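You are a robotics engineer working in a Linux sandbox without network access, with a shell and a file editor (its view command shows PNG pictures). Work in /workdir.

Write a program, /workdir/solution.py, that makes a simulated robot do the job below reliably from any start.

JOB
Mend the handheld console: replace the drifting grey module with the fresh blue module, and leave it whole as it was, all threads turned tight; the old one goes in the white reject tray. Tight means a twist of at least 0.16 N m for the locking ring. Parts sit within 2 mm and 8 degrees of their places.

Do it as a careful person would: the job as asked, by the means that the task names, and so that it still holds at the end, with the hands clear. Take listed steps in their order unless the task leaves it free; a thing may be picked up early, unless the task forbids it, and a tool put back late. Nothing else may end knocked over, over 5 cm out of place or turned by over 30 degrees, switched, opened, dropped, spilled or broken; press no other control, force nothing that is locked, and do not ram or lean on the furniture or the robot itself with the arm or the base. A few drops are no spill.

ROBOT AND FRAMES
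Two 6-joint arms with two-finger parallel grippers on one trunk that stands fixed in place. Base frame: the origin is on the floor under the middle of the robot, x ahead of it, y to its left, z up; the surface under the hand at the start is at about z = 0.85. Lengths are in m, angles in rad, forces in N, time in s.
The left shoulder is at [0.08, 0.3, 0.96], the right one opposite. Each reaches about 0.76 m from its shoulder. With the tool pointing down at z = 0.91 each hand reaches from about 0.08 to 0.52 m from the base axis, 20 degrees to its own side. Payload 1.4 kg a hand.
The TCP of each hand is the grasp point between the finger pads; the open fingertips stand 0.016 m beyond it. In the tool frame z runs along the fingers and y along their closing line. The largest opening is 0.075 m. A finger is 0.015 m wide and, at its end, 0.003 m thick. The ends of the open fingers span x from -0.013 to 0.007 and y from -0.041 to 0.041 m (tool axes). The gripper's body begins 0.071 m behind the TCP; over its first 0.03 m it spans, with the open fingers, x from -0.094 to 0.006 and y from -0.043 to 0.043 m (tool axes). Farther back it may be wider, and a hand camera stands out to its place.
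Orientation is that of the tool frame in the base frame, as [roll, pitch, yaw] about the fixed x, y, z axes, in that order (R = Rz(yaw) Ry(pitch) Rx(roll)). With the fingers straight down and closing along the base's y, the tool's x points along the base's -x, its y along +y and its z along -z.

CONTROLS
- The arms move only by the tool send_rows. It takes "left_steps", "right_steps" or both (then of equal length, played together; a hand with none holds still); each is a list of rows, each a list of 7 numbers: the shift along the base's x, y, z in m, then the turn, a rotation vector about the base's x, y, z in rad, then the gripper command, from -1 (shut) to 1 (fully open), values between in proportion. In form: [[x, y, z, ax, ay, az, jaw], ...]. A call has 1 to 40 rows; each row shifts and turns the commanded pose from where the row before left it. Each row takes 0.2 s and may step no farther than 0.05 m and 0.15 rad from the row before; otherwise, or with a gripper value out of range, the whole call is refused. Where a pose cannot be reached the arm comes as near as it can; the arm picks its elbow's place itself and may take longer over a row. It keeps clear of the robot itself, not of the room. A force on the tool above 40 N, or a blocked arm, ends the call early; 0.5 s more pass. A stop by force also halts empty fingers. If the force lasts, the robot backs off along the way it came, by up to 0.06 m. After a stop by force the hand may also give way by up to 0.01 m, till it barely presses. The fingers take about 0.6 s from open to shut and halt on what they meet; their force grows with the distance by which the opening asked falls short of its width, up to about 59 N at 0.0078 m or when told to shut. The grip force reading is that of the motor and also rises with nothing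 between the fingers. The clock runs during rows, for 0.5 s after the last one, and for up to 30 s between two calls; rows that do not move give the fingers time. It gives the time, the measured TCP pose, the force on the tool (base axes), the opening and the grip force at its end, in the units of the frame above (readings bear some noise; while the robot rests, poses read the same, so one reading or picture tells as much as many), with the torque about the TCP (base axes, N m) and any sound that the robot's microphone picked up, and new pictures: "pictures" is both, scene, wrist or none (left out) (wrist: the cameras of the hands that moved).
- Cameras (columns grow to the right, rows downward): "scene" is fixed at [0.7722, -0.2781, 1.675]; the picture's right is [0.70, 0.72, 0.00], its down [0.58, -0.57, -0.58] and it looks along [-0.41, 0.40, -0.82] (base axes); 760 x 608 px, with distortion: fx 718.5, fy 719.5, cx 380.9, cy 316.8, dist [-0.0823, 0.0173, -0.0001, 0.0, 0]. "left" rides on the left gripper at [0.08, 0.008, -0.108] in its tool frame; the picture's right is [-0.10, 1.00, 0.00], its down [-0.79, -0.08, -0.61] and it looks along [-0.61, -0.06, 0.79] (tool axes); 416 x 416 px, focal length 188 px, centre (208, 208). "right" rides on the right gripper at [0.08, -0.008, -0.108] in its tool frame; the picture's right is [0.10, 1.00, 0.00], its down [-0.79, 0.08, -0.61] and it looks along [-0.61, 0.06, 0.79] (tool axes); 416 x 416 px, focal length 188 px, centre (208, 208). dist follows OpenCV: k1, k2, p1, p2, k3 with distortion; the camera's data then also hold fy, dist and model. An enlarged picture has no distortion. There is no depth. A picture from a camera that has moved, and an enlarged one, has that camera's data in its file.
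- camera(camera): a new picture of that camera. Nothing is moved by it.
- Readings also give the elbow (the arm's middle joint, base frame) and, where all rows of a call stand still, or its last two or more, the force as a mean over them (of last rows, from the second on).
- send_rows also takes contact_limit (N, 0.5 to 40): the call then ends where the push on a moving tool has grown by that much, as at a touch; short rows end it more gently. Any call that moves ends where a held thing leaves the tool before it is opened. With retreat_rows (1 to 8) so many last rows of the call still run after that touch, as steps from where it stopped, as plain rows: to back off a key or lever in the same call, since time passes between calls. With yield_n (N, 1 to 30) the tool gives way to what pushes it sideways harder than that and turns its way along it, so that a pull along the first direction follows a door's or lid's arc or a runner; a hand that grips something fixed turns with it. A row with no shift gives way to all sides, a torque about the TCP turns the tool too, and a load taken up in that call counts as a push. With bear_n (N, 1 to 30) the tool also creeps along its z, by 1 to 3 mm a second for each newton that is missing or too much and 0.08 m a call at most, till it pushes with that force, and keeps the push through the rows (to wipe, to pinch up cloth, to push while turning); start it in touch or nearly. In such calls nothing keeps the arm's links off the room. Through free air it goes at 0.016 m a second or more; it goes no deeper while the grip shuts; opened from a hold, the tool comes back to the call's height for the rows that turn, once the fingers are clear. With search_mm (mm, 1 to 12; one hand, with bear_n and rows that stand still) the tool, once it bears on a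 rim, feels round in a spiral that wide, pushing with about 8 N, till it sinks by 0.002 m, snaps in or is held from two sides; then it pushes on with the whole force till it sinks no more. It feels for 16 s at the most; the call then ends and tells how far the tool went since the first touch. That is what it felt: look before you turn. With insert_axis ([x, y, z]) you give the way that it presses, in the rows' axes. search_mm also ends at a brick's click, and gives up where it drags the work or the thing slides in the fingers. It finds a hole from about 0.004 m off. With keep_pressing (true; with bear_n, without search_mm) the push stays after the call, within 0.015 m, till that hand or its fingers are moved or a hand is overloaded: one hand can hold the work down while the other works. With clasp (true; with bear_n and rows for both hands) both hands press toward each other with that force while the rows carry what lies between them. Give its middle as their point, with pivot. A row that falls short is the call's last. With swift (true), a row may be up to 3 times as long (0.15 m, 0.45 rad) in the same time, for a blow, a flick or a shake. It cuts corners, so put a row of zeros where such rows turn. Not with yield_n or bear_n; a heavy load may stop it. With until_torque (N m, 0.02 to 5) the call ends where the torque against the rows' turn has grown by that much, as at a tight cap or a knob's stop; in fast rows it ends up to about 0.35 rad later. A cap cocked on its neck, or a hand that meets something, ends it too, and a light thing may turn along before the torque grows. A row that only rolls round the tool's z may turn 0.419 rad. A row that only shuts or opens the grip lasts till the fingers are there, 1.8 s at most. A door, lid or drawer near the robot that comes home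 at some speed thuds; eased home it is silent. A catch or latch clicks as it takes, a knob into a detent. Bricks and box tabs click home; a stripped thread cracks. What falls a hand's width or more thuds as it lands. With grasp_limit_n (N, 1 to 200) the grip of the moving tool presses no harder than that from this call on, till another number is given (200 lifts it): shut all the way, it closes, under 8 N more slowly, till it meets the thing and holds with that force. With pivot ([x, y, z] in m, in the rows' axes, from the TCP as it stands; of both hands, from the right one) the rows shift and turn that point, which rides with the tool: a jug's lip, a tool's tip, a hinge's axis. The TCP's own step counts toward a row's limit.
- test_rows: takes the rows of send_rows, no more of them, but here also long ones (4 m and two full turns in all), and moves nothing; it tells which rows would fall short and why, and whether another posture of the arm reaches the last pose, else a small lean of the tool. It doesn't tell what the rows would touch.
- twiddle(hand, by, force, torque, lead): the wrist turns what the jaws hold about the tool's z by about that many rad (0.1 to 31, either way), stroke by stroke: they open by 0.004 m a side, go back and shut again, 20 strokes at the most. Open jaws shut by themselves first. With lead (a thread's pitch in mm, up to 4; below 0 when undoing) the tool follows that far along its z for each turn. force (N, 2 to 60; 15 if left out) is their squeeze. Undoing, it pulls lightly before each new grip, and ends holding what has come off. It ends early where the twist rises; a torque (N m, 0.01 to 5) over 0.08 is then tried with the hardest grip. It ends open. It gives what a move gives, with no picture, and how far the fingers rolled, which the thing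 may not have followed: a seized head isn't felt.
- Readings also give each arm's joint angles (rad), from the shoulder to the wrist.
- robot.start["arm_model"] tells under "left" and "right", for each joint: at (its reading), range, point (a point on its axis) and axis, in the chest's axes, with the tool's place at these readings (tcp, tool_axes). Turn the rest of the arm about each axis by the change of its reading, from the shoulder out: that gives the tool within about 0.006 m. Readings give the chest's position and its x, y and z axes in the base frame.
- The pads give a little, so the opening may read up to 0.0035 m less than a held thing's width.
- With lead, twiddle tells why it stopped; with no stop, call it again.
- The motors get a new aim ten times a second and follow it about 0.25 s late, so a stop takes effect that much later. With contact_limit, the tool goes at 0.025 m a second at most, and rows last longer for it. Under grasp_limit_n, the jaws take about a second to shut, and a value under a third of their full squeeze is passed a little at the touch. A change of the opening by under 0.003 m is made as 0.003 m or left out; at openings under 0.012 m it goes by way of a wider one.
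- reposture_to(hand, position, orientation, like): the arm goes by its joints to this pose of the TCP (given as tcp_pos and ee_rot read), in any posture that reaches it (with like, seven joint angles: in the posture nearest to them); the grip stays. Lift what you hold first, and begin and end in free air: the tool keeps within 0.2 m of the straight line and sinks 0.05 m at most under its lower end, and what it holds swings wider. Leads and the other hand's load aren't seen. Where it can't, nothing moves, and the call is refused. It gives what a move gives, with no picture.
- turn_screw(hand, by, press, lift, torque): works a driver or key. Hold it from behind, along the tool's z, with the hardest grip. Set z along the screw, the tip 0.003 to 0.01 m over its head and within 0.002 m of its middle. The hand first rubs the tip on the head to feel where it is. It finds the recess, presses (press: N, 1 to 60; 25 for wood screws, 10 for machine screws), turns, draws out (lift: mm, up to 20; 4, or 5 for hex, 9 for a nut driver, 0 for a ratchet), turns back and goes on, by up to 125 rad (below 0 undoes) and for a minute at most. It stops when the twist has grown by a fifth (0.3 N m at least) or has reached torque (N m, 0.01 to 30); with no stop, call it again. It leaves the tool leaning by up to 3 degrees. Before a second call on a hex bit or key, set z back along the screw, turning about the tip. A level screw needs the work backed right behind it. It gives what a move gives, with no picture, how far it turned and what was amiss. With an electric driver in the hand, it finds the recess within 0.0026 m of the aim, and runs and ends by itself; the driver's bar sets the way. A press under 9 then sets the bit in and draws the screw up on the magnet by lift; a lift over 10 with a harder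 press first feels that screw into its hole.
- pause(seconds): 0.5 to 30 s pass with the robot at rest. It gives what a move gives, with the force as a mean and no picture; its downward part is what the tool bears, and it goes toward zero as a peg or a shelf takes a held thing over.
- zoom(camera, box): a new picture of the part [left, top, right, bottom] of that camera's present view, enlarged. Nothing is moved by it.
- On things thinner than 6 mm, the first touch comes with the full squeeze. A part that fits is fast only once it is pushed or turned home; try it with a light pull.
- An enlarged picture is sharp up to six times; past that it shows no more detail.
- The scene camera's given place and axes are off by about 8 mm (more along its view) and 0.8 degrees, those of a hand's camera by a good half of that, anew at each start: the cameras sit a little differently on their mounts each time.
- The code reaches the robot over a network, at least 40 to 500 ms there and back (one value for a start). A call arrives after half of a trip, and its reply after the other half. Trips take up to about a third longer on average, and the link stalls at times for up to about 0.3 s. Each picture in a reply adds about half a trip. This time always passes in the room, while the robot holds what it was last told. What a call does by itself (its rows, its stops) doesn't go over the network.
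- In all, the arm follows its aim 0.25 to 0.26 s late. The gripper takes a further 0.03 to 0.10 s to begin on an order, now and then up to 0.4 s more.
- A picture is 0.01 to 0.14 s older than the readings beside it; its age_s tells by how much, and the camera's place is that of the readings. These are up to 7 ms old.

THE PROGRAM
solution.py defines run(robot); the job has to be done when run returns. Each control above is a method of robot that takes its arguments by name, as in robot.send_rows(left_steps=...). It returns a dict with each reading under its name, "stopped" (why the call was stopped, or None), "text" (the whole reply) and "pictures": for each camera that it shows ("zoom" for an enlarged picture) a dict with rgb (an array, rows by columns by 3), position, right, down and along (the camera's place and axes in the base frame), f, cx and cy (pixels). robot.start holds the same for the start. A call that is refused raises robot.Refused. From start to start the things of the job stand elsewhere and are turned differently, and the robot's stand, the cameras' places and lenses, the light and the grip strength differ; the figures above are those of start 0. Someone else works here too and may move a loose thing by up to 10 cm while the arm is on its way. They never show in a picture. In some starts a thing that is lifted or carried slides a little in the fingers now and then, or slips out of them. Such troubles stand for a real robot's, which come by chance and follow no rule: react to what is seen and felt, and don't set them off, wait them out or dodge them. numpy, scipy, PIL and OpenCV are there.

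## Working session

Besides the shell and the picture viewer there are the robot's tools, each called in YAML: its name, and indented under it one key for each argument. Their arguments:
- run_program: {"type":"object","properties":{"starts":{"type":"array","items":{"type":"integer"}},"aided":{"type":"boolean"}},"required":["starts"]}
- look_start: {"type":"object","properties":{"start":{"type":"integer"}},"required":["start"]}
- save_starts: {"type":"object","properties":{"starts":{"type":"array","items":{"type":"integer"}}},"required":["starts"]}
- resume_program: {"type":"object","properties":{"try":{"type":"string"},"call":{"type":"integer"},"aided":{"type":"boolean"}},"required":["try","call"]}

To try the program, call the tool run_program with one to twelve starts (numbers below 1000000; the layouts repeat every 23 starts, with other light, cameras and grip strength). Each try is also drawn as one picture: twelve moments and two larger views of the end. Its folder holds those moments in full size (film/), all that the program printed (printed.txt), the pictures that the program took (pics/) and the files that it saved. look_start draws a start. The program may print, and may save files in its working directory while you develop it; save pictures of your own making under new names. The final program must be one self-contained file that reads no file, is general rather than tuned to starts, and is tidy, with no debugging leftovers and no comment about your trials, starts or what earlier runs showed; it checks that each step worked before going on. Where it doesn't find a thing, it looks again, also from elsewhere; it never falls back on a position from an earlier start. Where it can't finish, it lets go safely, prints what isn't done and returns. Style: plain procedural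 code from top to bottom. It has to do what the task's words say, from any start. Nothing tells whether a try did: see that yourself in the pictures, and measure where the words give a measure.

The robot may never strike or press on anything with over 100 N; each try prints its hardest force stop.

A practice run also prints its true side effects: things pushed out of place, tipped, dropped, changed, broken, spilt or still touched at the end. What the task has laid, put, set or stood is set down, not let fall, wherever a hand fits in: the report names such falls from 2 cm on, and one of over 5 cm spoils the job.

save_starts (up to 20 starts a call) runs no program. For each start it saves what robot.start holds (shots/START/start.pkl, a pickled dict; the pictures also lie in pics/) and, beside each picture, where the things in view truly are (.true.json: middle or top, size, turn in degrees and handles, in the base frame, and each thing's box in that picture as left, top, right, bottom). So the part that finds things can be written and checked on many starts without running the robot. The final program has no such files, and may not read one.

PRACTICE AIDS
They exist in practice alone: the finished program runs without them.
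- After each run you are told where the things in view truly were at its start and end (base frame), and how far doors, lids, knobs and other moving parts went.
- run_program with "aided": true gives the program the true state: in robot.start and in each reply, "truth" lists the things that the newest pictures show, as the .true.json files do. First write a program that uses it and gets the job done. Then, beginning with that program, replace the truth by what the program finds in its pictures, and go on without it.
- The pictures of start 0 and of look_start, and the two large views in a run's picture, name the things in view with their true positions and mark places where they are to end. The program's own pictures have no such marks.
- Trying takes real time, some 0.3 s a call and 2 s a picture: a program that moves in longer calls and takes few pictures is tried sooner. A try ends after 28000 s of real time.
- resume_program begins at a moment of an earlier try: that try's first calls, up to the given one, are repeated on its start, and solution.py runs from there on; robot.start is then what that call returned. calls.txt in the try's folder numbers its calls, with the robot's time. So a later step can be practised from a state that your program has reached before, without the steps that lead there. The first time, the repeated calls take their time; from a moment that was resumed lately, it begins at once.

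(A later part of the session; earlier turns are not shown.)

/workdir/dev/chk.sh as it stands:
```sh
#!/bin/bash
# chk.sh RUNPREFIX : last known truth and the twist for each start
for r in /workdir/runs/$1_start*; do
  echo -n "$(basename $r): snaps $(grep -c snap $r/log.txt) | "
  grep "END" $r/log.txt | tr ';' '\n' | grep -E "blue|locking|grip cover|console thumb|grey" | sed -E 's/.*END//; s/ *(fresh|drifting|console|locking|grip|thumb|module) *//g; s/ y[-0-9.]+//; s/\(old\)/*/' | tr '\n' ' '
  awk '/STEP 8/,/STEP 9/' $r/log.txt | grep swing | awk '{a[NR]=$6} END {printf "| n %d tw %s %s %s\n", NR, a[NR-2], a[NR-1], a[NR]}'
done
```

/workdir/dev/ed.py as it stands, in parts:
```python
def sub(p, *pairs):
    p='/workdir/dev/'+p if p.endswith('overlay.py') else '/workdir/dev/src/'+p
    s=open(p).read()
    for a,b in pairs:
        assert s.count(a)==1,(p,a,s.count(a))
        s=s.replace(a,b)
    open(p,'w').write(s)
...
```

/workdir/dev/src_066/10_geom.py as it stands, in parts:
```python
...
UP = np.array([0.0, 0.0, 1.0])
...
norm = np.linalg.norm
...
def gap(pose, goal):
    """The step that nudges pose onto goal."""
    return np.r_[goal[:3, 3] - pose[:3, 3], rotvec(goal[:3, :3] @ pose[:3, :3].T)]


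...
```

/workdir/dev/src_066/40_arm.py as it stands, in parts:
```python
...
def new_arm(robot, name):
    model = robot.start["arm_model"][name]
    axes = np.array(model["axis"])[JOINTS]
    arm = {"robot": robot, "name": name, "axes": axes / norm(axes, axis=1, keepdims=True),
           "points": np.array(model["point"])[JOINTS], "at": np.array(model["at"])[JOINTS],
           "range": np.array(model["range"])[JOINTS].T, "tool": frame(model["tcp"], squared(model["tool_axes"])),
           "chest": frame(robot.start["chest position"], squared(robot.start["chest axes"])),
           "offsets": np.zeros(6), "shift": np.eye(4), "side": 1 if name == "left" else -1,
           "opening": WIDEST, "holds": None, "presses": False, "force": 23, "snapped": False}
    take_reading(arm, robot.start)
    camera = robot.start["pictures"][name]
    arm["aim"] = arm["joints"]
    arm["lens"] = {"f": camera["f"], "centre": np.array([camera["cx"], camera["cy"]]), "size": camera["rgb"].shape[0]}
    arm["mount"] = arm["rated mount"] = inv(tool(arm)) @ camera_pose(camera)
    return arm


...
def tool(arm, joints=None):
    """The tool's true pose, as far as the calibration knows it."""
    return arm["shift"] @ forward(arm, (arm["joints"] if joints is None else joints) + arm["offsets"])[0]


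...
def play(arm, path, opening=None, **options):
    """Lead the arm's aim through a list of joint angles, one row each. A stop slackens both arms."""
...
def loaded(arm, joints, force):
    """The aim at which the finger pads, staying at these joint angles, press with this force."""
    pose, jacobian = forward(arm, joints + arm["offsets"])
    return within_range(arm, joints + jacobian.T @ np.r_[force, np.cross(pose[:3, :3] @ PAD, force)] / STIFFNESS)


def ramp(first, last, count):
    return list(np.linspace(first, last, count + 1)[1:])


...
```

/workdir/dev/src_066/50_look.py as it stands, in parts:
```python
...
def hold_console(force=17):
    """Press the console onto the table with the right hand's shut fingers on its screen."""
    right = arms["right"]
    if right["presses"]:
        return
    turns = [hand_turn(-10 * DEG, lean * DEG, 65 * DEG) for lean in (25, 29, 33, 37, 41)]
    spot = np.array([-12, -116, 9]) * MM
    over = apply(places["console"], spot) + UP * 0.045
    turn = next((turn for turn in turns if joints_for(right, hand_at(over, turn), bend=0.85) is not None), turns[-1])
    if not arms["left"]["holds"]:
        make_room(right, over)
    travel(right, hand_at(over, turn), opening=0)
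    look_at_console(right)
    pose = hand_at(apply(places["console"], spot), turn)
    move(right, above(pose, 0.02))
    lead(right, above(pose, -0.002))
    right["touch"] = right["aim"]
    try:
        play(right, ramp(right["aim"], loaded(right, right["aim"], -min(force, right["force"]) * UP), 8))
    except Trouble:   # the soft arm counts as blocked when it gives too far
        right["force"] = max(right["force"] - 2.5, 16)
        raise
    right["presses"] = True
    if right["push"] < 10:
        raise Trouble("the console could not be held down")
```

```bash
cd /workdir/dev; cat > /tmp/e.py <<'EOF'
import sys; sys.path.insert(0, "/workdir/dev")
from ed import sub, cut
sub("50_look.py", ('''    right["touch"] = right["aim"]
    try:
        play(right, ramp(right["aim"], loaded(right, right["aim"], -min(force, right["force"]) * UP), 8))
    except Trouble:   # the soft arm counts as blocked when it gives too far
        right["force"] = max(right["force"] - 2.5, 16)
        raise
''', '''    touch = right["touch"] = right["aim"]
    aim = loaded(right, touch, -force * UP)
    give = norm(gap(tool(right, touch), tool(right, aim))[3:])
    try:
        play(right, ramp(touch, touch + (aim - touch) * min(1, right["give"] / give), 8))
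    except Trouble:   # the soft arm counts as blocked when it gives by too great an angle
        right["give"] = max(0.9 * right["give"], 0.3)
        raise
'''))
sub("40_arm.py", ('"force": 23', '"give": 0.4'))
EOF
python3 /tmp/e.py; cd ..; dev/build.sh dev/full.py; awk 'length > 120 {print FILENAME": "FNR": "length}' dev/src/*.py
```

```text
1801 solution.py
```

run_program:
  starts: [103,126,87,88,92,93,94,95,96,97,100,105]
  aided: true

```text
start 103: the program ran to its end; ended at 628 s after 349 calls; force stops 0; side effects: none; picture: runs/067_start103/film.png
truly, at the start (base frame, m): fresh blue module middle [0.367, 0.061, 0.861], turned 83.0 degrees; console grip cover middle [0.47, 0.211, 0.874], turned -90.0 degrees; console thumb cap middle [0.482, 0.211, 0.887], turned -90.0 degrees; white reject tray top [0.46, -0.085, 0.854], turned -90.0 degrees; spares tray middle [0.46, 0.325, 0.853], turned -90.0 degrees; handheld console middle [0.47, 0.12, 0.873], turned -90.0 degrees; white reject tray middle [0.46, -0.085, 0.853], turned -90.0 degrees; sponge middle [0.65, 0.27, 0.866]; rubber stamp middle [0.665, 0.435, 0.889], turned -90.0 degrees; board brush middle [0.645, -0.1, 0.867], turned -10.0 degrees; repair ticket middle [0.637, 0.55, 0.85], turned -90.0 degrees; new joystick module middle [0.746, 0.26, 0.863], turned -90.0 degrees; new joystick module middle [0.746, 0.222, 0.863], turned -90.0 degrees; flux-stained main board middle [0.663, 0.05, 0.854], turned -90.0 degrees; new joystick module middle [0.746, 0.184, 0.863], turned -90.0 degrees; scrap tray middle [0.77, 0.35, 0.867], turned -90.0 degrees
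truly, at the end (base frame, m): fresh blue module middle [0.48, 0.21, 0.875], turned -89.0 degrees; console grip cover middle [0.468, 0.212, 0.875], turned -89.0 degrees; console thumb cap middle [0.48, 0.211, 0.887], turned -91.0 degrees; drifting grey module middle [0.46, -0.087, 0.865], turned -90.0 degrees; white reject tray top [0.46, -0.085, 0.854], turned -90.0 degrees; spares tray middle [0.46, 0.325, 0.853], turned -90.0 degrees; handheld console middle [0.469, 0.12, 0.873], turned -89.0 degrees; white reject tray middle [0.46, -0.085, 0.853], turned -90.0 degrees; sponge middle [0.65, 0.27, 0.866]; rubber stamp middle [0.665, 0.435, 0.889], turned -90.0 degrees; board brush middle [0.645, -0.1, 0.867], turned -10.0 degrees; repair ticket middle [0.637, 0.55, 0.85], turned -90.0 degrees; new joystick module middle [0.746, 0.26, 0.863], turned -90.0 degrees; new joystick module middle [0.746, 0.222, 0.863], turned -90.0 degrees; flux-stained main board middle [0.663, 0.05, 0.854], turned -90.0 degrees; new joystick module middle [0.746, 0.184, 0.863], turned -90.0 degrees
truly, parts that move: tweezers leg turns from 0 (shut) to 4 (open) degrees: -0 at the start, -0 to -0 on the way, -0 at the end
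clock 628 calls 349 cpu 42 ['stopped in row 8 (right hand): the arm was blocked (hand on something outside); the commanded pose is now the measured one@37']

start 126: the program ran to its end; ended at 674 s after 362 calls; force stops 0; side effects: none; picture: runs/067_start126/film.png
truly, at the start (base frame, m): fresh blue module middle [0.367, 0.061, 0.861], turned 83.0 degrees; console grip cover middle [0.47, 0.211, 0.874], turned -90.0 degrees; console thumb cap middle [0.482, 0.211, 0.887], turned -90.0 degrees; white reject tray top [0.46, -0.085, 0.854], turned -90.0 degrees; spares tray middle [0.46, 0.325, 0.853], turned -90.0 degrees; handheld console middle [0.47, 0.12, 0.873], turned -90.0 degrees; white reject tray middle [0.46, -0.085, 0.853], turned -90.0 degrees; sponge middle [0.65, 0.27, 0.866]; rubber stamp middle [0.665, 0.435, 0.889], turned -90.0 degrees; board brush middle [0.645, -0.1, 0.867], turned -10.0 degrees; repair ticket middle [0.637, 0.55, 0.85], turned -90.0 degrees; flux-stained main board middle [0.663, 0.05, 0.854], turned -90.0 degrees; parts tray middle [0.77, 0.22, 0.861], turned -90.0 degrees; tweezers middle [0.691, -0.568, 0.853], turned -90.0 degrees; board tray middle [0.705, 0.05, 0.856], turned -90.0 degrees; tweezers leg middle [0.696, -0.57, 0.853], turned to -0.0 degrees (shut 0.0, open 4.0)
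truly, at the end (base frame, m): fresh blue module middle [0.48, 0.213, 0.875], turned -89.0 degrees; locking ring middle [0.48, 0.214, 0.872], turned -157.0 degrees; console grip cover middle [0.468, 0.214, 0.875], turned -89.0 degrees; console thumb cap middle [0.48, 0.214, 0.887], turned -100.0 degrees; drifting grey module middle [0.459, -0.086, 0.865], turned -90.0 degrees; white reject tray top [0.46, -0.085, 0.854], turned -90.0 degrees; spares tray middle [0.46, 0.325, 0.853], turned -90.0 degrees; handheld console middle [0.47, 0.123, 0.873], turned -89.0 degrees; white reject tray middle [0.46, -0.085, 0.853], turned -90.0 degrees; sponge middle [0.65, 0.27, 0.866]; rubber stamp middle [0.665, 0.435, 0.889], turned -90.0 degrees; board brush middle [0.645, -0.1, 0.867], turned -10.0 degrees; repair ticket middle [0.637, 0.55, 0.85], turned -90.0 degrees; flux-stained main board middle [0.663, 0.05, 0.854], turned -90.0 degrees; scrap tray middle [0.77, 0.35, 0.867], turned -90.0 degrees; tweezers middle [0.691, -0.568, 0.853], turned -90.0 degrees
truly, parts that move: tweezers leg turns from 0 (shut) to 4 (open) degrees: -0 at the start, -0 to -0 on the way, -0 at the end
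clock 674 calls 362 cpu 41 ['stopped in row 8 (right hand): the arm was blocked (hand on something outside); the commanded pose is now the measured one@118', 'the locking ring was not where it should be@202']

start 87: the program ran to its end; ended at 744 s after 360 calls; force stops 0; side effects: none; picture: runs/067_start87/film.png
truly, at the start (base frame, m): fresh blue module middle [0.383, 0.072, 0.861], turned 85.0 degrees; console grip cover middle [0.47, 0.161, 0.874], turned -90.0 degrees; console thumb cap middle [0.482, 0.161, 0.887], turned -90.0 degrees; white reject tray top [0.46, -0.135, 0.854], turned -90.0 degrees; spares tray middle [0.46, 0.275, 0.853], turned -90.0 degrees; white reject tray middle [0.46, -0.135, 0.853], turned -90.0 degrees; handheld console middle [0.47, 0.07, 0.873], turned -90.0 degrees; sponge middle [0.65, 0.22, 0.866]; board brush middle [0.645, -0.15, 0.867], turned -10.0 degrees; repair ticket middle [0.637, 0.5, 0.85], turned -90.0 degrees; ink pad middle [0.75, 0.495, 0.858], turned -90.0 degrees; new joystick module middle [0.746, 0.134, 0.863], turned -90.0 degrees; parts tray middle [0.77, 0.17, 0.861], turned -90.0 degrees; flux-stained main board middle [0.663, 0.0, 0.854], turned -90.0 degrees; new thumb cap middle [0.792, 0.21, 0.861], turned -90.0 degrees; new thumb cap middle [0.792, 0.172, 0.861], turned -90.0 degrees
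truly, at the end (base frame, m): fresh blue module middle [0.479, 0.161, 0.875], turned -89.0 degrees; console grip cover middle [0.467, 0.162, 0.874], turned -89.0 degrees; console thumb cap middle [0.479, 0.162, 0.887], turned -90.0 degrees; drifting grey module middle [0.461, -0.136, 0.865], turned -90.0 degrees; white reject tray top [0.46, -0.135, 0.854], turned -90.0 degrees; spares tray middle [0.46, 0.275, 0.853], turned -90.0 degrees; white reject tray middle [0.46, -0.135, 0.853], turned -90.0 degrees; handheld console middle [0.468, 0.071, 0.873], turned -89.0 degrees; sponge middle [0.65, 0.22, 0.866]; rubber stamp middle [0.665, 0.385, 0.889], turned -90.0 degrees; board brush middle [0.645, -0.15, 0.867], turned -10.0 degrees; scrap tray middle [0.77, 0.3, 0.867], turned -90.0 degrees; new joystick module middle [0.746, 0.134, 0.863], turned -90.0 degrees
truly, parts that move: tweezers leg turns from 0 (shut) to 4 (open) degrees: -0 at the start, -0 to -0 on the way, -0 at the end
clock 744 calls 360 cpu 40 []

start 88: the program ran to its end; ended at 659 s after 335 calls; force stops 0; side effects: none; picture: runs/067_start88/film.png
truly, at the start (base frame, m): fresh blue module middle [0.406, 0.371, 0.861], turned 5.0 degrees; console grip cover middle [0.47, 0.161, 0.874], turned -90.0 degrees; console thumb cap middle [0.482, 0.161, 0.887], turned -90.0 degrees; white reject tray top [0.46, -0.135, 0.854], turned -90.0 degrees; spares tray middle [0.46, 0.275, 0.853], turned -90.0 degrees; white reject tray middle [0.46, -0.135, 0.853], turned -90.0 degrees; handheld console middle [0.47, 0.07, 0.873], turned -90.0 degrees; sponge middle [0.65, 0.22, 0.866]; board brush middle [0.645, -0.15, 0.867], turned -10.0 degrees; repair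 ticket middle [0.637, 0.5, 0.85], turned -90.0 degrees; new joystick module middle [0.746, 0.134, 0.863], turned -90.0 degrees; ink pad middle [0.75, 0.495, 0.858], turned -90.0 degrees; flux-stained main board middle [0.663, 0.0, 0.854], turned -90.0 degrees; parts tray middle [0.77, 0.17, 0.861], turned -90.0 degrees; new thumb cap middle [0.792, 0.172, 0.861], turned -90.0 degrees; flux brush middle [0.818, -0.25, 0.855], turned -88.0 degrees
truly, at the end (base frame, m): fresh blue module middle [0.479, 0.161, 0.875], turned -89.0 degrees; locking ring middle [0.478, 0.162, 0.872], turned -119.0 degrees; console grip cover middle [0.466, 0.162, 0.874], turned -89.0 degrees; console thumb cap middle [0.478, 0.162, 0.887], turned -90.0 degrees; drifting grey module middle [0.46, -0.134, 0.865], turned -91.0 degrees; white reject tray top [0.46, -0.135, 0.854], turned -90.0 degrees; spares tray middle [0.46, 0.275, 0.853], turned -90.0 degrees; white reject tray middle [0.46, -0.135, 0.853], turned -90.0 degrees; handheld console middle [0.468, 0.071, 0.873], turned -89.0 degrees; sponge middle [0.65, 0.22, 0.866]; rubber stamp middle [0.665, 0.385, 0.889], turned -90.0 degrees; board brush middle [0.645, -0.15, 0.867], turned -10.0 degrees; repair ticket middle [0.637, 0.5, 0.85], turned -90.0 degrees; scrap tray middle [0.77, 0.3, 0.867], turned -90.0 degrees; ink pad middle [0.75, 0.495, 0.858], turned -90.0 degrees; new joystick module middle [0.746, 0.134, 0.863], turned -90.0 degrees
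truly, parts that move: tweezers leg turns from 0 (shut) to 4 (open) degrees: -0 at the start, -0 to -0 on the way, -0 at the end
clock 659 calls 335 cpu 38 []

start 92: the program ran to its end; ended at 770 s after 425 calls; force stops 0; side effects: none; picture: runs/067_start92/film.png
truly, at the start (base frame, m): fresh blue module middle [0.521, 0.292, 0.861], turned 77.0 degrees; console grip cover middle [0.42, 0.111, 0.874], turned -90.0 degrees; console thumb cap middle [0.432, 0.111, 0.887], turned -90.0 degrees; white reject tray top [0.41, -0.185, 0.854], turned -90.0 degrees; spares tray middle [0.41, 0.225, 0.853], turned -90.0 degrees; white reject tray middle [0.41, -0.185, 0.853], turned -90.0 degrees; board brush middle [0.595, -0.2, 0.867], turned -10.0 degrees; rubber stamp middle [0.615, 0.335, 0.889], turned -90.0 degrees; sponge middle [0.6, 0.17, 0.866]; repair ticket middle [0.587, 0.45, 0.85], turned -90.0 degrees; handheld console middle [0.42, 0.02, 0.873], turned -90.0 degrees; flux-stained main board middle [0.613, -0.05, 0.854], turned -90.0 degrees; scrap tray middle [0.72, 0.25, 0.867], turned -90.0 degrees; new joystick module middle [0.696, 0.16, 0.863], turned -90.0 degrees; worn joystick module middle [0.723, 0.233, 0.863], turned -50.0 degrees; new joystick module middle [0.696, 0.122, 0.863], turned -90.0 degrees
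truly, at the end (base frame, m): fresh blue module middle [0.479, 0.071, 0.875], turned -100.0 degrees; console grip cover middle [0.467, 0.075, 0.874], turned -100.0 degrees; console thumb cap middle [0.479, 0.072, 0.887], turned -103.0 degrees; drifting grey module middle [0.33, 0.007, 0.861], turned -91.0 degrees; white reject tray top [0.41, -0.186, 0.854], turned -91.0 degrees; spares tray middle [0.408, 0.234, 0.853], turned -86.0 degrees; white reject tray middle [0.41, -0.186, 0.853], turned -91.0 degrees; rubber stamp middle [0.615, 0.335, 0.889], turned -90.0 degrees; board brush middle [0.595, -0.2, 0.867], turned -10.0 degrees; repair ticket middle [0.587, 0.45, 0.85], turned -90.0 degrees; sponge middle [0.6, 0.17, 0.866]; handheld console middle [0.452, -0.015, 0.873], turned -100.0 degrees; ink pad middle [0.7, 0.445, 0.858], turned -90.0 degrees; flux-stained main board middle [0.613, -0.05, 0.854], turned -90.0 degrees; worn joystick module middle [0.723, 0.272, 0.863], turned -90.0 degrees; scrap tray middle [0.72, 0.25, 0.867], turned -90.0 degrees
Stopped because something was in the way of the grey module. Not done: see that the grey module is still in the reject tray
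clock 770 calls 425 cpu 46 ['something was in the way of the grey module@365', 'something was in the way of the grey module@370', 'something was in the way of the grey module@375', 'something was in the way of the grey module@380', 'something was in the way of the grey module@385', 'something was in the way of the grey module@390', 'something was in the way of the grey module@395', 'something was in the way of the grey module@400', 'something was in the way of the grey module@405', 'something was in the way of the grey module@410', 'stopped in row 11 (right hand): the arm was blocked; the commanded pose is now the measured one@415']

start 93: the program ran to its end; ended at 700 s after 370 calls; force stops 0; side effects: none; picture: runs/067_start93/film.png
truly, at the start (base frame, m): fresh blue module middle [0.372, 0.084, 0.861], turned 9.0 degrees; console grip cover middle [0.47, 0.111, 0.874], turned -90.0 degrees; console thumb cap middle [0.482, 0.111, 0.887], turned -90.0 degrees; white reject tray top [0.46, -0.185, 0.854], turned -90.0 degrees; spares tray middle [0.46, 0.225, 0.853], turned -90.0 degrees; white reject tray middle [0.46, -0.185, 0.853], turned -90.0 degrees; rubber stamp middle [0.665, 0.335, 0.889], turned -90.0 degrees; board brush middle [0.645, -0.2, 0.867], turned -10.0 degrees; repair ticket middle [0.637, 0.45, 0.85], turned -90.0 degrees; sponge middle [0.65, 0.17, 0.866]; handheld console middle [0.47, 0.02, 0.873], turned -90.0 degrees; flux-stained main board middle [0.663, -0.05, 0.854], turned -90.0 degrees; ink pad middle [0.75, 0.445, 0.858], turned -90.0 degrees; new joystick module middle [0.746, 0.122, 0.863], turned -90.0 degrees; board tray middle [0.705, -0.05, 0.856], turned -90.0 degrees; new joystick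 module middle [0.746, 0.084, 0.863], turned -90.0 degrees
truly, at the end (base frame, m): fresh blue module middle [0.479, 0.111, 0.875], turned -89.0 degrees; console grip cover middle [0.467, 0.112, 0.874], turned -89.0 degrees; console thumb cap middle [0.479, 0.112, 0.887], turned -90.0 degrees; drifting grey module middle [0.46, -0.185, 0.865], turned -89.0 degrees; white reject tray top [0.46, -0.185, 0.854], turned -90.0 degrees; spares tray middle [0.46, 0.225, 0.853], turned -90.0 degrees; white reject tray middle [0.46, -0.185, 0.853], turned -90.0 degrees; rubber stamp middle [0.665, 0.335, 0.889], turned -90.0 degrees; board brush middle [0.645, -0.2, 0.867], turned -10.0 degrees; repair ticket middle [0.637, 0.45, 0.85], turned -90.0 degrees; sponge middle [0.65, 0.17, 0.866]; handheld console middle [0.468, 0.021, 0.873], turned -89.0 degrees; ink pad middle [0.75, 0.445, 0.858], turned -90.0 degrees; flux-stained main board middle [0.663, -0.05, 0.854], turned -90.0 degrees; scrap tray middle [0.77, 0.25, 0.867], turned -90.0 degrees; new joystick module middle [0.746, 0.122, 0.863], turned -90.0 degrees
clock 700 calls 370 cpu 44 ['the grey module was not where it should be@147']

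start 94: the program ran to its end; ended at 519 s after 245 calls; force stops 0; side effects: none; picture: runs/067_start94/film.png
truly, at the start (base frame, m): fresh blue module middle [0.445, 0.32, 0.861], turned 119.0 degrees; console grip cover middle [0.47, 0.111, 0.874], turned -90.0 degrees; console thumb cap middle [0.482, 0.111, 0.887], turned -90.0 degrees; white reject tray top [0.46, -0.185, 0.854], turned -90.0 degrees; spares tray middle [0.46, 0.225, 0.853], turned -90.0 degrees; white reject tray middle [0.46, -0.185, 0.853], turned -90.0 degrees; board brush middle [0.645, -0.2, 0.867], turned -10.0 degrees; rubber stamp middle [0.665, 0.335, 0.889], turned -90.0 degrees; repair ticket middle [0.637, 0.45, 0.85], turned -90.0 degrees; sponge middle [0.65, 0.17, 0.866]; handheld console middle [0.47, 0.02, 0.873], turned -90.0 degrees; flux-stained main board middle [0.663, -0.05, 0.854], turned -90.0 degrees; ink pad middle [0.75, 0.445, 0.858], turned -90.0 degrees; new joystick module middle [0.746, 0.16, 0.863], turned -90.0 degrees; scrap tray middle [0.77, 0.25, 0.867], turned -90.0 degrees; worn joystick module middle [0.773, 0.272, 0.863], turned -90.0 degrees
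truly, at the end (base frame, m): fresh blue module middle [0.445, 0.32, 0.861], turned 119.0 degrees; locking ring middle [0.395, 0.329, 0.858], turned -34.0 degrees; console grip cover middle [0.478, 0.427, 0.86], turned -90.0 degrees; console thumb cap middle [0.493, 0.316, 0.859], turned -90.0 degrees; drifting grey module middle [0.381, 0.0, 0.861], turned -90.0 degrees; white reject tray top [0.46, -0.185, 0.854], turned -90.0 degrees; spares tray middle [0.46, 0.225, 0.853], turned -90.0 degrees; white reject tray middle [0.46, -0.185, 0.853], turned -90.0 degrees; board brush middle [0.645, -0.2, 0.867], turned -10.0 degrees; rubber stamp middle [0.665, 0.335, 0.889], turned -90.0 degrees; repair ticket middle [0.637, 0.45, 0.85], turned -90.0 degrees; sponge middle [0.65, 0.17, 0.866]; handheld console middle [0.47, 0.02, 0.873], turned -90.0 degrees; flux-stained main board middle [0.663, -0.05, 0.854], turned -90.0 degrees; ink pad middle [0.75, 0.445, 0.858], turned -90.0 degrees; scrap tray middle [0.77, 0.25, 0.867], turned -90.0 degrees
truly, parts that move: flux remover spray trigger turns from 0 (shut) to 20 (open) degrees: -0 at the start, -0 to -0 on the way, -0 at the end
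Stopped because no way was found to move the grey module. Not done: put the grey module in the reject tray; put on the blue module; put on the locking ring; tighten the locking ring; put on the grip cover; put on the thumb cap; see that the grey module is still in the reject tray
clock 519 calls 245 cpu 63 ['no way was found to move the grey module@144', 'no way was found to move the grey module@154', 'no way was found to move the grey module@166', 'no way was found to move the grey module@176', 'no way was found to move the grey module@188', 'no way was found to move the grey module@198', 'no way was found to move the grey module@210', 'no way was found to move the grey module@220', 'no way was found to move the grey module@232', 'no way was found to move the grey module@242']

start 95: the program ran to its end; ended at 689 s after 359 calls; force stops 0; side effects: none; picture: runs/067_start95/film.png
truly, at the start (base frame, m): fresh blue module middle [0.513, 0.059, 0.861], turned -11.0 degrees; console grip cover middle [0.42, 0.161, 0.874], turned -90.0 degrees; console thumb cap middle [0.432, 0.161, 0.887], turned -90.0 degrees; white reject tray top [0.41, -0.135, 0.854], turned -90.0 degrees; spares tray middle [0.41, 0.275, 0.853], turned -90.0 degrees; white reject tray middle [0.41, -0.135, 0.853], turned -90.0 degrees; sponge middle [0.6, 0.22, 0.866]; rubber stamp middle [0.615, 0.385, 0.889], turned -90.0 degrees; board brush middle [0.595, -0.15, 0.867], turned -10.0 degrees; handheld console middle [0.42, 0.07, 0.873], turned -90.0 degrees; repair ticket middle [0.587, 0.5, 0.85], turned -90.0 degrees; new joystick module middle [0.696, 0.21, 0.863], turned -90.0 degrees; scrap tray middle [0.72, 0.3, 0.867], turned -90.0 degrees;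 new joystick module middle [0.696, 0.172, 0.863], turned -90.0 degrees; new joystick module middle [0.696, 0.134, 0.863], turned -90.0 degrees; ink pad middle [0.7, 0.495, 0.858], turned -90.0 degrees
truly, at the end (base frame, m): fresh blue module middle [0.428, 0.162, 0.875], turned -89.0 degrees; console grip cover middle [0.416, 0.163, 0.874], turned -89.0 degrees; console thumb cap middle [0.428, 0.163, 0.887], turned -91.0 degrees; drifting grey module middle [0.411, -0.137, 0.865], turned -90.0 degrees; white reject tray top [0.41, -0.135, 0.854], turned -90.0 degrees; spares tray middle [0.41, 0.275, 0.853], turned -90.0 degrees; white reject tray middle [0.41, -0.135, 0.853], turned -90.0 degrees; rubber stamp middle [0.615, 0.385, 0.889], turned -90.0 degrees; sponge middle [0.6, 0.22, 0.866]; handheld console middle [0.417, 0.072, 0.873], turned -89.0 degrees; board brush middle [0.595, -0.15, 0.867], turned -10.0 degrees; new joystick module middle [0.696, 0.21, 0.863], turned -90.0 degrees; scrap tray middle [0.72, 0.3, 0.867], turned -90.0 degrees; new joystick module middle [0.696, 0.172, 0.863], turned -90.0 degrees; new joystick module middle [0.696, 0.134, 0.863], turned -90.0 degrees; parts tray middle [0.72, 0.17, 0.861], turned -90.0 degrees
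clock 689 calls 359 cpu 41 ["a pose was out of the left hand's reach@313"]

start 96: the program ran to its end; ended at 734 s after 367 calls; force stops 0; side effects: none; picture: runs/067_start96/film.png
truly, at the start (base frame, m): fresh blue module middle [0.559, 0.213, 0.861], turned 93.0 degrees; console grip cover middle [0.47, 0.211, 0.874], turned -90.0 degrees; console thumb cap middle [0.482, 0.211, 0.887], turned -90.0 degrees; white reject tray top [0.46, -0.085, 0.854], turned -90.0 degrees; spares tray middle [0.46, 0.325, 0.853], turned -90.0 degrees; handheld console middle [0.47, 0.12, 0.873], turned -90.0 degrees; white reject tray middle [0.46, -0.085, 0.853], turned -90.0 degrees; sponge middle [0.65, 0.27, 0.866]; rubber stamp middle [0.665, 0.435, 0.889], turned -90.0 degrees; board brush middle [0.645, -0.1, 0.867], turned -10.0 degrees; repair ticket middle [0.637, 0.55, 0.85], turned -90.0 degrees; new joystick module middle [0.746, 0.26, 0.863], turned -90.0 degrees; new joystick module middle [0.746, 0.222, 0.863], turned -90.0 degrees; flux-stained main board middle [0.663, 0.05, 0.854], turned -90.0 degrees; new joystick module middle [0.746, 0.184, 0.863], turned -90.0 degrees; scrap tray middle [0.77, 0.35, 0.867], turned -90.0 degrees
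truly, at the end (base frame, m): fresh blue module middle [0.478, 0.21, 0.875], turned -90.0 degrees; console grip cover middle [0.466, 0.211, 0.874], turned -89.0 degrees; console thumb cap middle [0.478, 0.211, 0.887], turned -87.0 degrees; drifting grey module middle [0.461, -0.084, 0.865], turned -89.0 degrees; white reject tray top [0.46, -0.085, 0.854], turned -90.0 degrees; spares tray middle [0.46, 0.325, 0.853], turned -90.0 degrees; handheld console middle [0.467, 0.12, 0.873], turned -89.0 degrees; white reject tray middle [0.46, -0.085, 0.853], turned -90.0 degrees; sponge middle [0.65, 0.27, 0.866]; rubber stamp middle [0.665, 0.435, 0.889], turned -90.0 degrees; board brush middle [0.645, -0.1, 0.867], turned -10.0 degrees; repair ticket middle [0.637, 0.55, 0.85], turned -90.0 degrees; new joystick module middle [0.746, 0.26, 0.863], turned -90.0 degrees; new joystick module middle [0.746, 0.222, 0.863], turned -90.0 degrees; flux-stained main board middle [0.663, 0.05, 0.854], turned -90.0 degrees; new joystick module middle [0.746, 0.184, 0.863], turned -90.0 degrees
truly, parts that move: tweezers leg turns from 0 (shut) to 4 (open) degrees: -0 at the start, -0 to -0 on the way, -0 at the end
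clock 734 calls 367 cpu 44 ['the grey module was not where it should be@145']

start 97: the program ran to its end; ended at 615 s after 345 calls; force stops 0; side effects: none; picture: runs/067_start97/film.png
truly, at the start (base frame, m): fresh blue module middle [0.453, 0.316, 0.861], turned -101.0 degrees; console grip cover middle [0.42, 0.111, 0.874], turned -90.0 degrees; console thumb cap middle [0.432, 0.111, 0.887], turned -90.0 degrees; white reject tray top [0.41, -0.185, 0.854], turned -90.0 degrees; spares tray middle [0.41, 0.225, 0.853], turned -90.0 degrees; white reject tray middle [0.41, -0.185, 0.853], turned -90.0 degrees; rubber stamp middle [0.615, 0.335, 0.889], turned -90.0 degrees; board brush middle [0.595, -0.2, 0.867], turned -10.0 degrees; sponge middle [0.6, 0.17, 0.866]; repair ticket middle [0.587, 0.45, 0.85], turned -90.0 degrees; handheld console middle [0.42, 0.02, 0.873], turned -90.0 degrees; ink pad middle [0.7, 0.445, 0.858], turned -90.0 degrees; scrap tray middle [0.72, 0.25, 0.867], turned -90.0 degrees; new joystick module middle [0.696, 0.16, 0.863], turned -90.0 degrees; flux-stained main board middle [0.613, -0.05, 0.854], turned -90.0 degrees; new joystick module middle [0.696, 0.122, 0.863], turned -90.0 degrees
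truly, at the end (base frame, m): fresh blue module middle [0.428, 0.112, 0.875], turned -89.0 degrees; locking ring middle [0.428, 0.113, 0.872], turned -39.0 degrees; console grip cover middle [0.416, 0.113, 0.874], turned -89.0 degrees; console thumb cap middle [0.428, 0.113, 0.887], turned -101.0 degrees; drifting grey module middle [0.41, -0.185, 0.865], turned -90.0 degrees; white reject tray top [0.41, -0.185, 0.854], turned -90.0 degrees; spares tray middle [0.41, 0.225, 0.853], turned -90.0 degrees; white reject tray middle [0.41, -0.185, 0.853], turned -90.0 degrees; rubber stamp middle [0.615, 0.335, 0.889], turned -90.0 degrees; board brush middle [0.595, -0.2, 0.867], turned -10.0 degrees; repair ticket middle [0.587, 0.45, 0.85], turned -90.0 degrees; sponge middle [0.6, 0.17, 0.866]; handheld console middle [0.418, 0.022, 0.873], turned -89.0 degrees; ink pad middle [0.7, 0.445, 0.858], turned -90.0 degrees; worn joystick module middle [0.723, 0.272, 0.863], turned -90.0 degrees; scrap tray middle [0.72, 0.25, 0.867], turned -90.0 degrees
clock 615 calls 345 cpu 39 []

start 100: the program ran to its end; ended at 707 s after 368 calls; force stops 0; side effects: none; picture: runs/067_start100/film.png
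truly, at the start (base frame, m): fresh blue module middle [0.509, 0.207, 0.861], turned -55.0 degrees; console grip cover middle [0.42, 0.211, 0.874], turned -90.0 degrees; console thumb cap middle [0.432, 0.211, 0.887], turned -90.0 degrees; white reject tray top [0.41, -0.085, 0.854], turned -90.0 degrees; spares tray middle [0.41, 0.325, 0.853], turned -90.0 degrees; handheld console middle [0.42, 0.12, 0.873], turned -90.0 degrees; sponge middle [0.6, 0.27, 0.866]; white reject tray middle [0.41, -0.085, 0.853], turned -90.0 degrees; rubber stamp middle [0.615, 0.435, 0.889], turned -90.0 degrees; board brush middle [0.595, -0.1, 0.867], turned -10.0 degrees; new joystick module middle [0.696, 0.26, 0.863], turned -90.0 degrees; new joystick module middle [0.696, 0.222, 0.863], turned -90.0 degrees; repair ticket middle [0.587, 0.55, 0.85], turned -90.0 degrees; new joystick module middle [0.696, 0.184, 0.863], turned -90.0 degrees; scrap tray middle [0.72, 0.35, 0.867], turned -90.0 degrees; flux-stained main board middle [0.613, 0.05, 0.854], turned -90.0 degrees
truly, at the end (base frame, m): fresh blue module middle [0.433, 0.211, 0.875], turned -90.0 degrees; console grip cover middle [0.421, 0.212, 0.874], turned -90.0 degrees; console thumb cap middle [0.433, 0.212, 0.887], turned -91.0 degrees; drifting grey module middle [0.411, -0.085, 0.865], turned -90.0 degrees; white reject tray top [0.41, -0.085, 0.854], turned -90.0 degrees; spares tray middle [0.41, 0.325, 0.853], turned -90.0 degrees; handheld console middle [0.42, 0.121, 0.873], turned -90.0 degrees; sponge middle [0.6, 0.27, 0.866]; white reject tray middle [0.41, -0.085, 0.853], turned -90.0 degrees; rubber stamp middle [0.615, 0.435, 0.889], turned -90.0 degrees; board brush middle [0.595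, -0.1, 0.867], turned -10.0 degrees; repair ticket middle [0.587, 0.55, 0.85], turned -90.0 degrees; new joystick module middle [0.696, 0.26, 0.863], turned -90.0 degrees; new joystick module middle [0.696, 0.222, 0.863], turned -90.0 degrees; scrap tray middle [0.72, 0.35, 0.867], turned -90.0 degrees; worn joystick module middle [0.723, 0.333, 0.863], turned -50.0 degrees
truly, parts that move: tweezers leg turns from 0 (shut) to 4 (open) degrees: -0 at the start, -0 to -0 on the way, -0 at the end
clock 707 calls 368 cpu 40 []

start 105: the program ran to its end; ended at 660 s after 358 calls; force stops 0; side effects: none; picture: runs/067_start105/film.png
truly, at the start (base frame, m): fresh blue module middle [0.379, 0.277, 0.861], turned 89.0 degrees; console grip cover middle [0.47, 0.161, 0.874], turned -90.0 degrees; console thumb cap middle [0.482, 0.161, 0.887], turned -90.0 degrees; white reject tray top [0.46, -0.135, 0.854], turned -90.0 degrees; spares tray middle [0.46, 0.275, 0.853], turned -90.0 degrees; white reject tray middle [0.46, -0.135, 0.853], turned -90.0 degrees; handheld console middle [0.47, 0.07, 0.873], turned -90.0 degrees; sponge middle [0.65, 0.22, 0.866]; rubber stamp middle [0.665, 0.385, 0.889], turned -90.0 degrees; board brush middle [0.645, -0.15, 0.867], turned -10.0 degrees; repair ticket middle [0.637, 0.5, 0.85], turned -90.0 degrees; new joystick module middle [0.746, 0.21, 0.863], turned -90.0 degrees; new joystick module middle [0.746, 0.172, 0.863], turned -90.0 degrees; scrap tray middle [0.77, 0.3, 0.867], turned -90.0 degrees; worn joystick module middle [0.773, 0.283, 0.863], turned -50.0 degrees; new joystick module middle [0.746, 0.134, 0.863], turned -90.0 degrees
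truly, at the end (base frame, m): fresh blue module middle [0.482, 0.162, 0.875], turned -90.0 degrees; locking ring middle [0.482, 0.163, 0.872], turned -23.0 degrees; console grip cover middle [0.47, 0.163, 0.874], turned -90.0 degrees; console thumb cap middle [0.482, 0.163, 0.887], turned -101.0 degrees; drifting grey module middle [0.461, -0.137, 0.865], turned -91.0 degrees; white reject tray top [0.46, -0.135, 0.854], turned -90.0 degrees; spares tray middle [0.46, 0.275, 0.853], turned -90.0 degrees; white reject tray middle [0.46, -0.135, 0.853], turned -90.0 degrees; handheld console middle [0.47, 0.072, 0.873], turned -90.0 degrees; sponge middle [0.65, 0.22, 0.866]; rubber stamp middle [0.665, 0.385, 0.889], turned -90.0 degrees; board brush middle [0.645, -0.15, 0.867], turned -10.0 degrees; repair ticket middle [0.637, 0.5, 0.85], turned -90.0 degrees; new joystick module middle [0.746, 0.21, 0.863], turned -90.0 degrees; scrap tray middle [0.77, 0.3, 0.867], turned -90.0 degrees; new joystick module middle [0.746, 0.172, 0.863], turned -90.0 degrees
clock 660 calls 358 cpu 41 []
```

```bash
cd /workdir; dev/chk.sh 067; echo; grep -n "STEP 11" runs/067_start92/log.txt | cut -c1-60; awk '/STEP 11/,0' runs/067_start92/log.txt | grep -vE " (let_go|rest|wide_view|overview|fetch|recover) " | sed -e 's/console grip //g; s/console thumb //g; s/handheld //g; s/worn joystick module \[[^;]*;\?//g; s/new joystick module \[[^;]*;\?//g; s/new thumb cap \[[^;]*;\?//g; s/drifting //g; s/fresh //g;s/  */ /g' | cut -c1-200 | head -40; grep tray_in runs/067_start92/log.txt | cut -c1-200
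```

```text
067_start100: snaps 3 | blue[433, 211, 875] t0* cover [421, 212, 874] t0* cap [433, 212, 887] t0* ring [433, 212, 872] t0* grey[411, -85, 865] t0* | n 72 tw 0.37 0.31 0.50
067_start103: snaps 3 | blue[480, 210, 875] t0* cover [468, 212, 875] t0* cap [480, 211, 887] t0* ring [480, 211, 872] t0* grey[460, -87, 865] t0* | n 66 tw 0.33 0.35 0.39
067_start105: snaps 3 | blue[482, 162, 875] t0* cover [470, 163, 874] t0* cap [482, 163, 887] t0* ring [482, 163, 872] t0* grey[461, -137, 865] t0* | n 62 tw 0.23 0.36 0.34
067_start126: snaps 3 | blue[480, 213, 875] t0* cover [468, 214, 875] t0* cap [480, 214, 887] t0* ring [480, 214, 872] t0* grey[459, -86, 865] t0* | n 68 tw 0.26 0.35 0.38
067_start87: snaps 3 | blue[479, 161, 875] t0* cover [467, 162, 874] t0* cap [479, 162, 887] t0* ring [479, 162, 872] t0* grey[461, -136, 865] t0* | n 72 tw 0.36 0.34 0.48
067_start88: snaps 3 | blue[479, 161, 875] t0* cover [466, 162, 874] t0* cap [478, 162, 887] t0* ring [478, 162, 872] t0* grey[460, -134, 865] t0* | n 71 tw 0.21 0.29 0.49
067_start92: snaps 3 | blue[479, 71, 875] t0* cover [467, 75, 874] t0* cap [479, 72, 887] t0* ring [479, 72, 872] t0* grey[330, 7, 861] t0* | n 72 tw 0.29 0.43 0.61
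067_start93: snaps 3 | blue[479, 111, 875] t0* cover [467, 112, 874] t0* cap [479, 112, 887] t0* ring [479, 112, 872] t0* grey[460, -185, 865] t0* | n 71 tw 0.31 0.34 0.49
067_start94: snaps 0 | blue[445, 320, 861] t0* cover [478, 427, 860] t0* cap [493, 316, 859] t0* ring [395, 329, 858] t0* grey[381, 0, 861] t0* | n 0 tw   
067_start95: snaps 3 | blue[428, 162, 875] t0* cover [416, 163, 874] t0* cap [428, 163, 887] t0* ring [428, 163, 872] t0* grey[411, -137, 865] t0* | n 71 tw 0.30 0.36 0.60
067_start96: snaps 3 | blue[478, 210, 875] t0* cover [466, 211, 874] t0* cap [478, 211, 887] t0* ring [478, 211, 872] t0* grey[461, -84, 865] t0* | n 72 tw 0.32 0.35 0.50
067_start97: snaps 3 | blue[428, 112, 875] t0* cover [416, 113, 874] t0* cap [428, 113, 887] t0* ring [428, 113, 872] t0* grey[410, -185, 865] t0* | n 74 tw 0.32 0.31 0.60

408:[348 653] ==== STEP 11 see that the grey module is still
[348 653] ==== STEP 11 see that the grey module is still in the reject tray | blue module [430, 111, 875] y-89.0 t0(old); cover [418, 112, 874] y-89.0 t0(old); cap [432, 113, 906] y-92.0 t1(old); cons
[350 657] move r pads [414.6 -0.9 897.1] w 0.0 F -0.8 err (2.1 1.1 1.3 | 0.2 -0.2 -0.3)
[351 661] travel r pads [ 373.6 -196.8 987. ] w 74.7 F -0.1 err (-0.7 -1.4 2.0 | 0.0 -0.3 -0.0)
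[352 661] wide_view
[352 661] tray_in None white reject tray [410, -185, 853] y-90.0 t0
[353 663] travel r pads [ 316.6 -196.8 986. ] w 74.7 F -2.4 err (1.5 0.5 1.0 | 0.2 -0.2 0.0)
[354 663] wide_view
[354 663] tray_in [ 0.4451 -0.0311 0.855 ] white reject tray [410, -185, 853] y-90.0 t0
[354 663] find_tray [] None
[355 666] travel r pads [ 402.3 -184.7 905.4] w 74.7 F -1.6 err (-2.0 0.0 -3.0 | -0.2 0.7 -0.0)
[356 666] rec#58 greymodule q=0.88 (402.9 -183.0 853.4 | -0.3 -0.5 0.0) d(-1.5 1.6 -0.0 | -0.3 -0.5 -0.1)
[356 666] note_place grey module (402.9 -183.0 853.4 | -0.3 -0.5 0.0) | blue module [430, 111, 875] y-89.0 t0; grey module [412, -185, 865] y-90.0 t0
[356 666] locate grey module True (402.9 -183.0 853.4 | 0.0 0.0 0.0) | blue module [430, 111, 875] y-89.0 t0; grey module [412, -185, 865] y-90.0 t0
[358 670] move r pads [ 404.1 -183. 868.1] w 40.6 F -0.3 err (1.2 0.0 -0.3 | -0.0 0.2 0.1)
[359 671] take_hold r pads [ 404.3 -183.1 867.9] w 17.8 F -0.9
[360 672] move r pads [ 404.2 -183. 882.5] w 17.8 F 0.4 err (-0.1 0.1 -0.4 | 0.0 -0.0 0.0)
[361 672] fit#59 greymodule q=0.47 (402.8 -182.7 867.8 | 0.8 0.4 1.0) d(-1.3 0.3 0.3 | 0.8 0.2 0.9)
[361 672] rec#60 greymodule q=0.90 (402.4 -180.9 868.3 | -0.1 -0.5 0.2) d(-6.0 2.0 -0.1 | -0.2 23.3 0.1)
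[361 672] see_in_hand True r pads [ 404.2 -183. 882.5] w 17.8 F 0.4 part (402.4 -180.9 868.3 | -0.1 -0.5 0.2) hold (1.9 -2.1 14.2 | 0.1 -19.3 -0.2) | blue module [430, 111, 875] y-89.0 t0; grey module
[362 677] travel l pads [361. 320.1 962.9] w 37.9 F 0.3 err (0.9 0.2 2.9 | -0.2 -0.2 -0.3)
[363 681] carry r pads [447.5 -39.9 898.5] w 17.8 F 6.7 part (445.8 -38.1 884.2 | -0.8 -1.1 -0.1) err (0.7 -6.9 18.2 | -0.8 -1.1 -0.1)
[364 681] fit#61 greymodule q=0.79 (445.9 -37.8 884.2 | 0.5 -1.1 1.0) d(0.1 0.3 -0.0 | 1.3 0.0 1.2)
[364 681] see_in_hand True r pads [447.5 -39.9 898.5] w 17.8 F 6.7 part (445.9 -37.8 884.2 | 0.5 -1.1 1.0) hold (1.8 -2.1 14.3 | -1.3 -19.3 -0.9) | blue module [425, 154, 875] y-83.0 t0; grey module [
[365 684] !! TROUBLE in set_down : something was in the way of the grey module | blue module [425, 154, 875] y-83.0 t0(old); cover [413, 153, 874] y-84.0 t0(old); cap [425, 155, 887] y-86.0 t0(old); c
[368 688] carry r pads [451.7 -35.3 898.4] w 17.8 F 7.0 part (450.4 -33.1 884.1 | 0.4 -2.2 0.3) err (5.3 -2.0 18.1 | 0.4 -2.2 0.3)
[369 688] fit#62 greymodule q=0.81 (450.3 -33.1 884.2 | 0.5 -2.1 0.3) d(-0.1 -0.0 0.1 | 0.1 0.1 -0.0)
[369 688] see_in_hand True r pads [451.7 -35.3 898.4] w 17.8 F 7.0 part (450.3 -33.1 884.2 | 0.5 -2.1 0.3) hold (1.9 -2.0 14.2 | -1.3 -19.4 -0.8) | blue module [426, 158, 875] y-82.0 t0; grey module [
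[370 690] !! TROUBLE in set_down : something was in the way of the grey module | blue module [426, 158, 875] y-82.0 t0(old); cover [413, 157, 874] y-82.0 t0(old); cap [425, 159, 887] y-85.0 t0(old); c
[373 694] carry r pads [451.8 -34.9 898.1] w 17.8 F 10.8 part (450.4 -32.8 883.9 | 0.5 -2.1 -0.0) err (5.3 -1.6 17.9 | 0.5 -2.1 -0.0)
[374 694] fit#63 greymodule q=0.80 (450.4 -32.8 883.8 | 0.4 -2.0 -0.1) d(0.0 0.0 -0.0 | -0.0 0.1 -0.1)
[374 694] see_in_hand True r pads [451.8 -34.9 898.1] w 17.8 F 10.8 part (450.4 -32.8 883.8 | 0.4 -2.0 -0.1) hold (1.9 -2.1 14.2 | -1.3 -19.5 -0.8) | blue module [426, 158, 875] y-82.0 t0; grey module
[375 697] !! TROUBLE in set_down : something was in the way of the grey module | blue module [426, 158, 875] y-82.0 t0(old); cover [414, 158, 874] y-82.0 t0(old); cap [425, 159, 887] y-85.0 t0(old); c
[378 701] carry r pads [452.2 -34.4 897.7] w 17.8 F 12.0 part (450.8 -32.3 883.4 | 0.4 -1.9 -0.1) err (5.6 -1.1 17.4 | 0.4 -1.9 -0.1)
[379 701] fit#64 greymodule q=0.80 (450.8 -32.3 883.4 | 0.4 -1.8 -0.3) d(0.0 -0.0 -0.0 | -0.1 0.1 -0.2)
[379 701] see_in_hand True r pads [452.2 -34.4 897.7] w 17.8 F 12.0 part (450.8 -32.3 883.4 | 0.4 -1.8 -0.3) hold (1.8 -2.1 14.3 | -1.2 -19.6 -0.6) | blue module [426, 158, 875] y-82.0 t0; grey module
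[380 703] !! TROUBLE in set_down : something was in the way of the grey module | blue module [426, 158, 875] y-82.0 t0(old); cover [414, 158, 874] y-82.0 t0(old); cap [425, 159, 887] y-85.0 t0(old); c
[383 707] carry r pads [452.2 -34. 897.2] w 17.8 F 12.4 part (450.8 -31.8 882.9 | 0.5 -1.9 -0.1) err (5.7 -0.7 16.9 | 0.5 -1.9 -0.1)
[384 707] fit#65 greymodule q=0.79 (450.8 -31.8 882.9 | 0.6 -1.8 -0.1) d(0.0 0.0 -0.0 | 0.1 0.1 0.1)
[384 707] see_in_hand True r pads [452.2 -34. 897.2] w 17.8 F 12.4 part (450.8 -31.8 882.9 | 0.6 -1.8 -0.1) hold (1.8 -2.1 14.3 | -1.3 -19.7 -0.6) | blue module [426, 158, 875] y-82.0 t0; grey module 
[385 710] !! TROUBLE in set_down : something was in the way of the grey module | blue module [426, 158, 875] y-82.0 t0(old); cover [414, 158, 874] y-82.0 t0(old); cap [426, 159, 887] y-85.0 t0(old); c
[134 287] tray_in [ 0.4033 -0.1832  0.855 ] white reject tray [410, -185, 853] y-90.0 t0
[149 312] tray_in [ 0.4025 -0.1853  0.855 ] white reject tray [410, -185, 853] y-90.0 t0
[352 661] tray_in None white reject tray [410, -185, 853] y-90.0 t0
[354 663] tray_in [ 0.4451 -0.0311  0.855 ] white reject tray [410, -185, 853] y-90.0 t0
```

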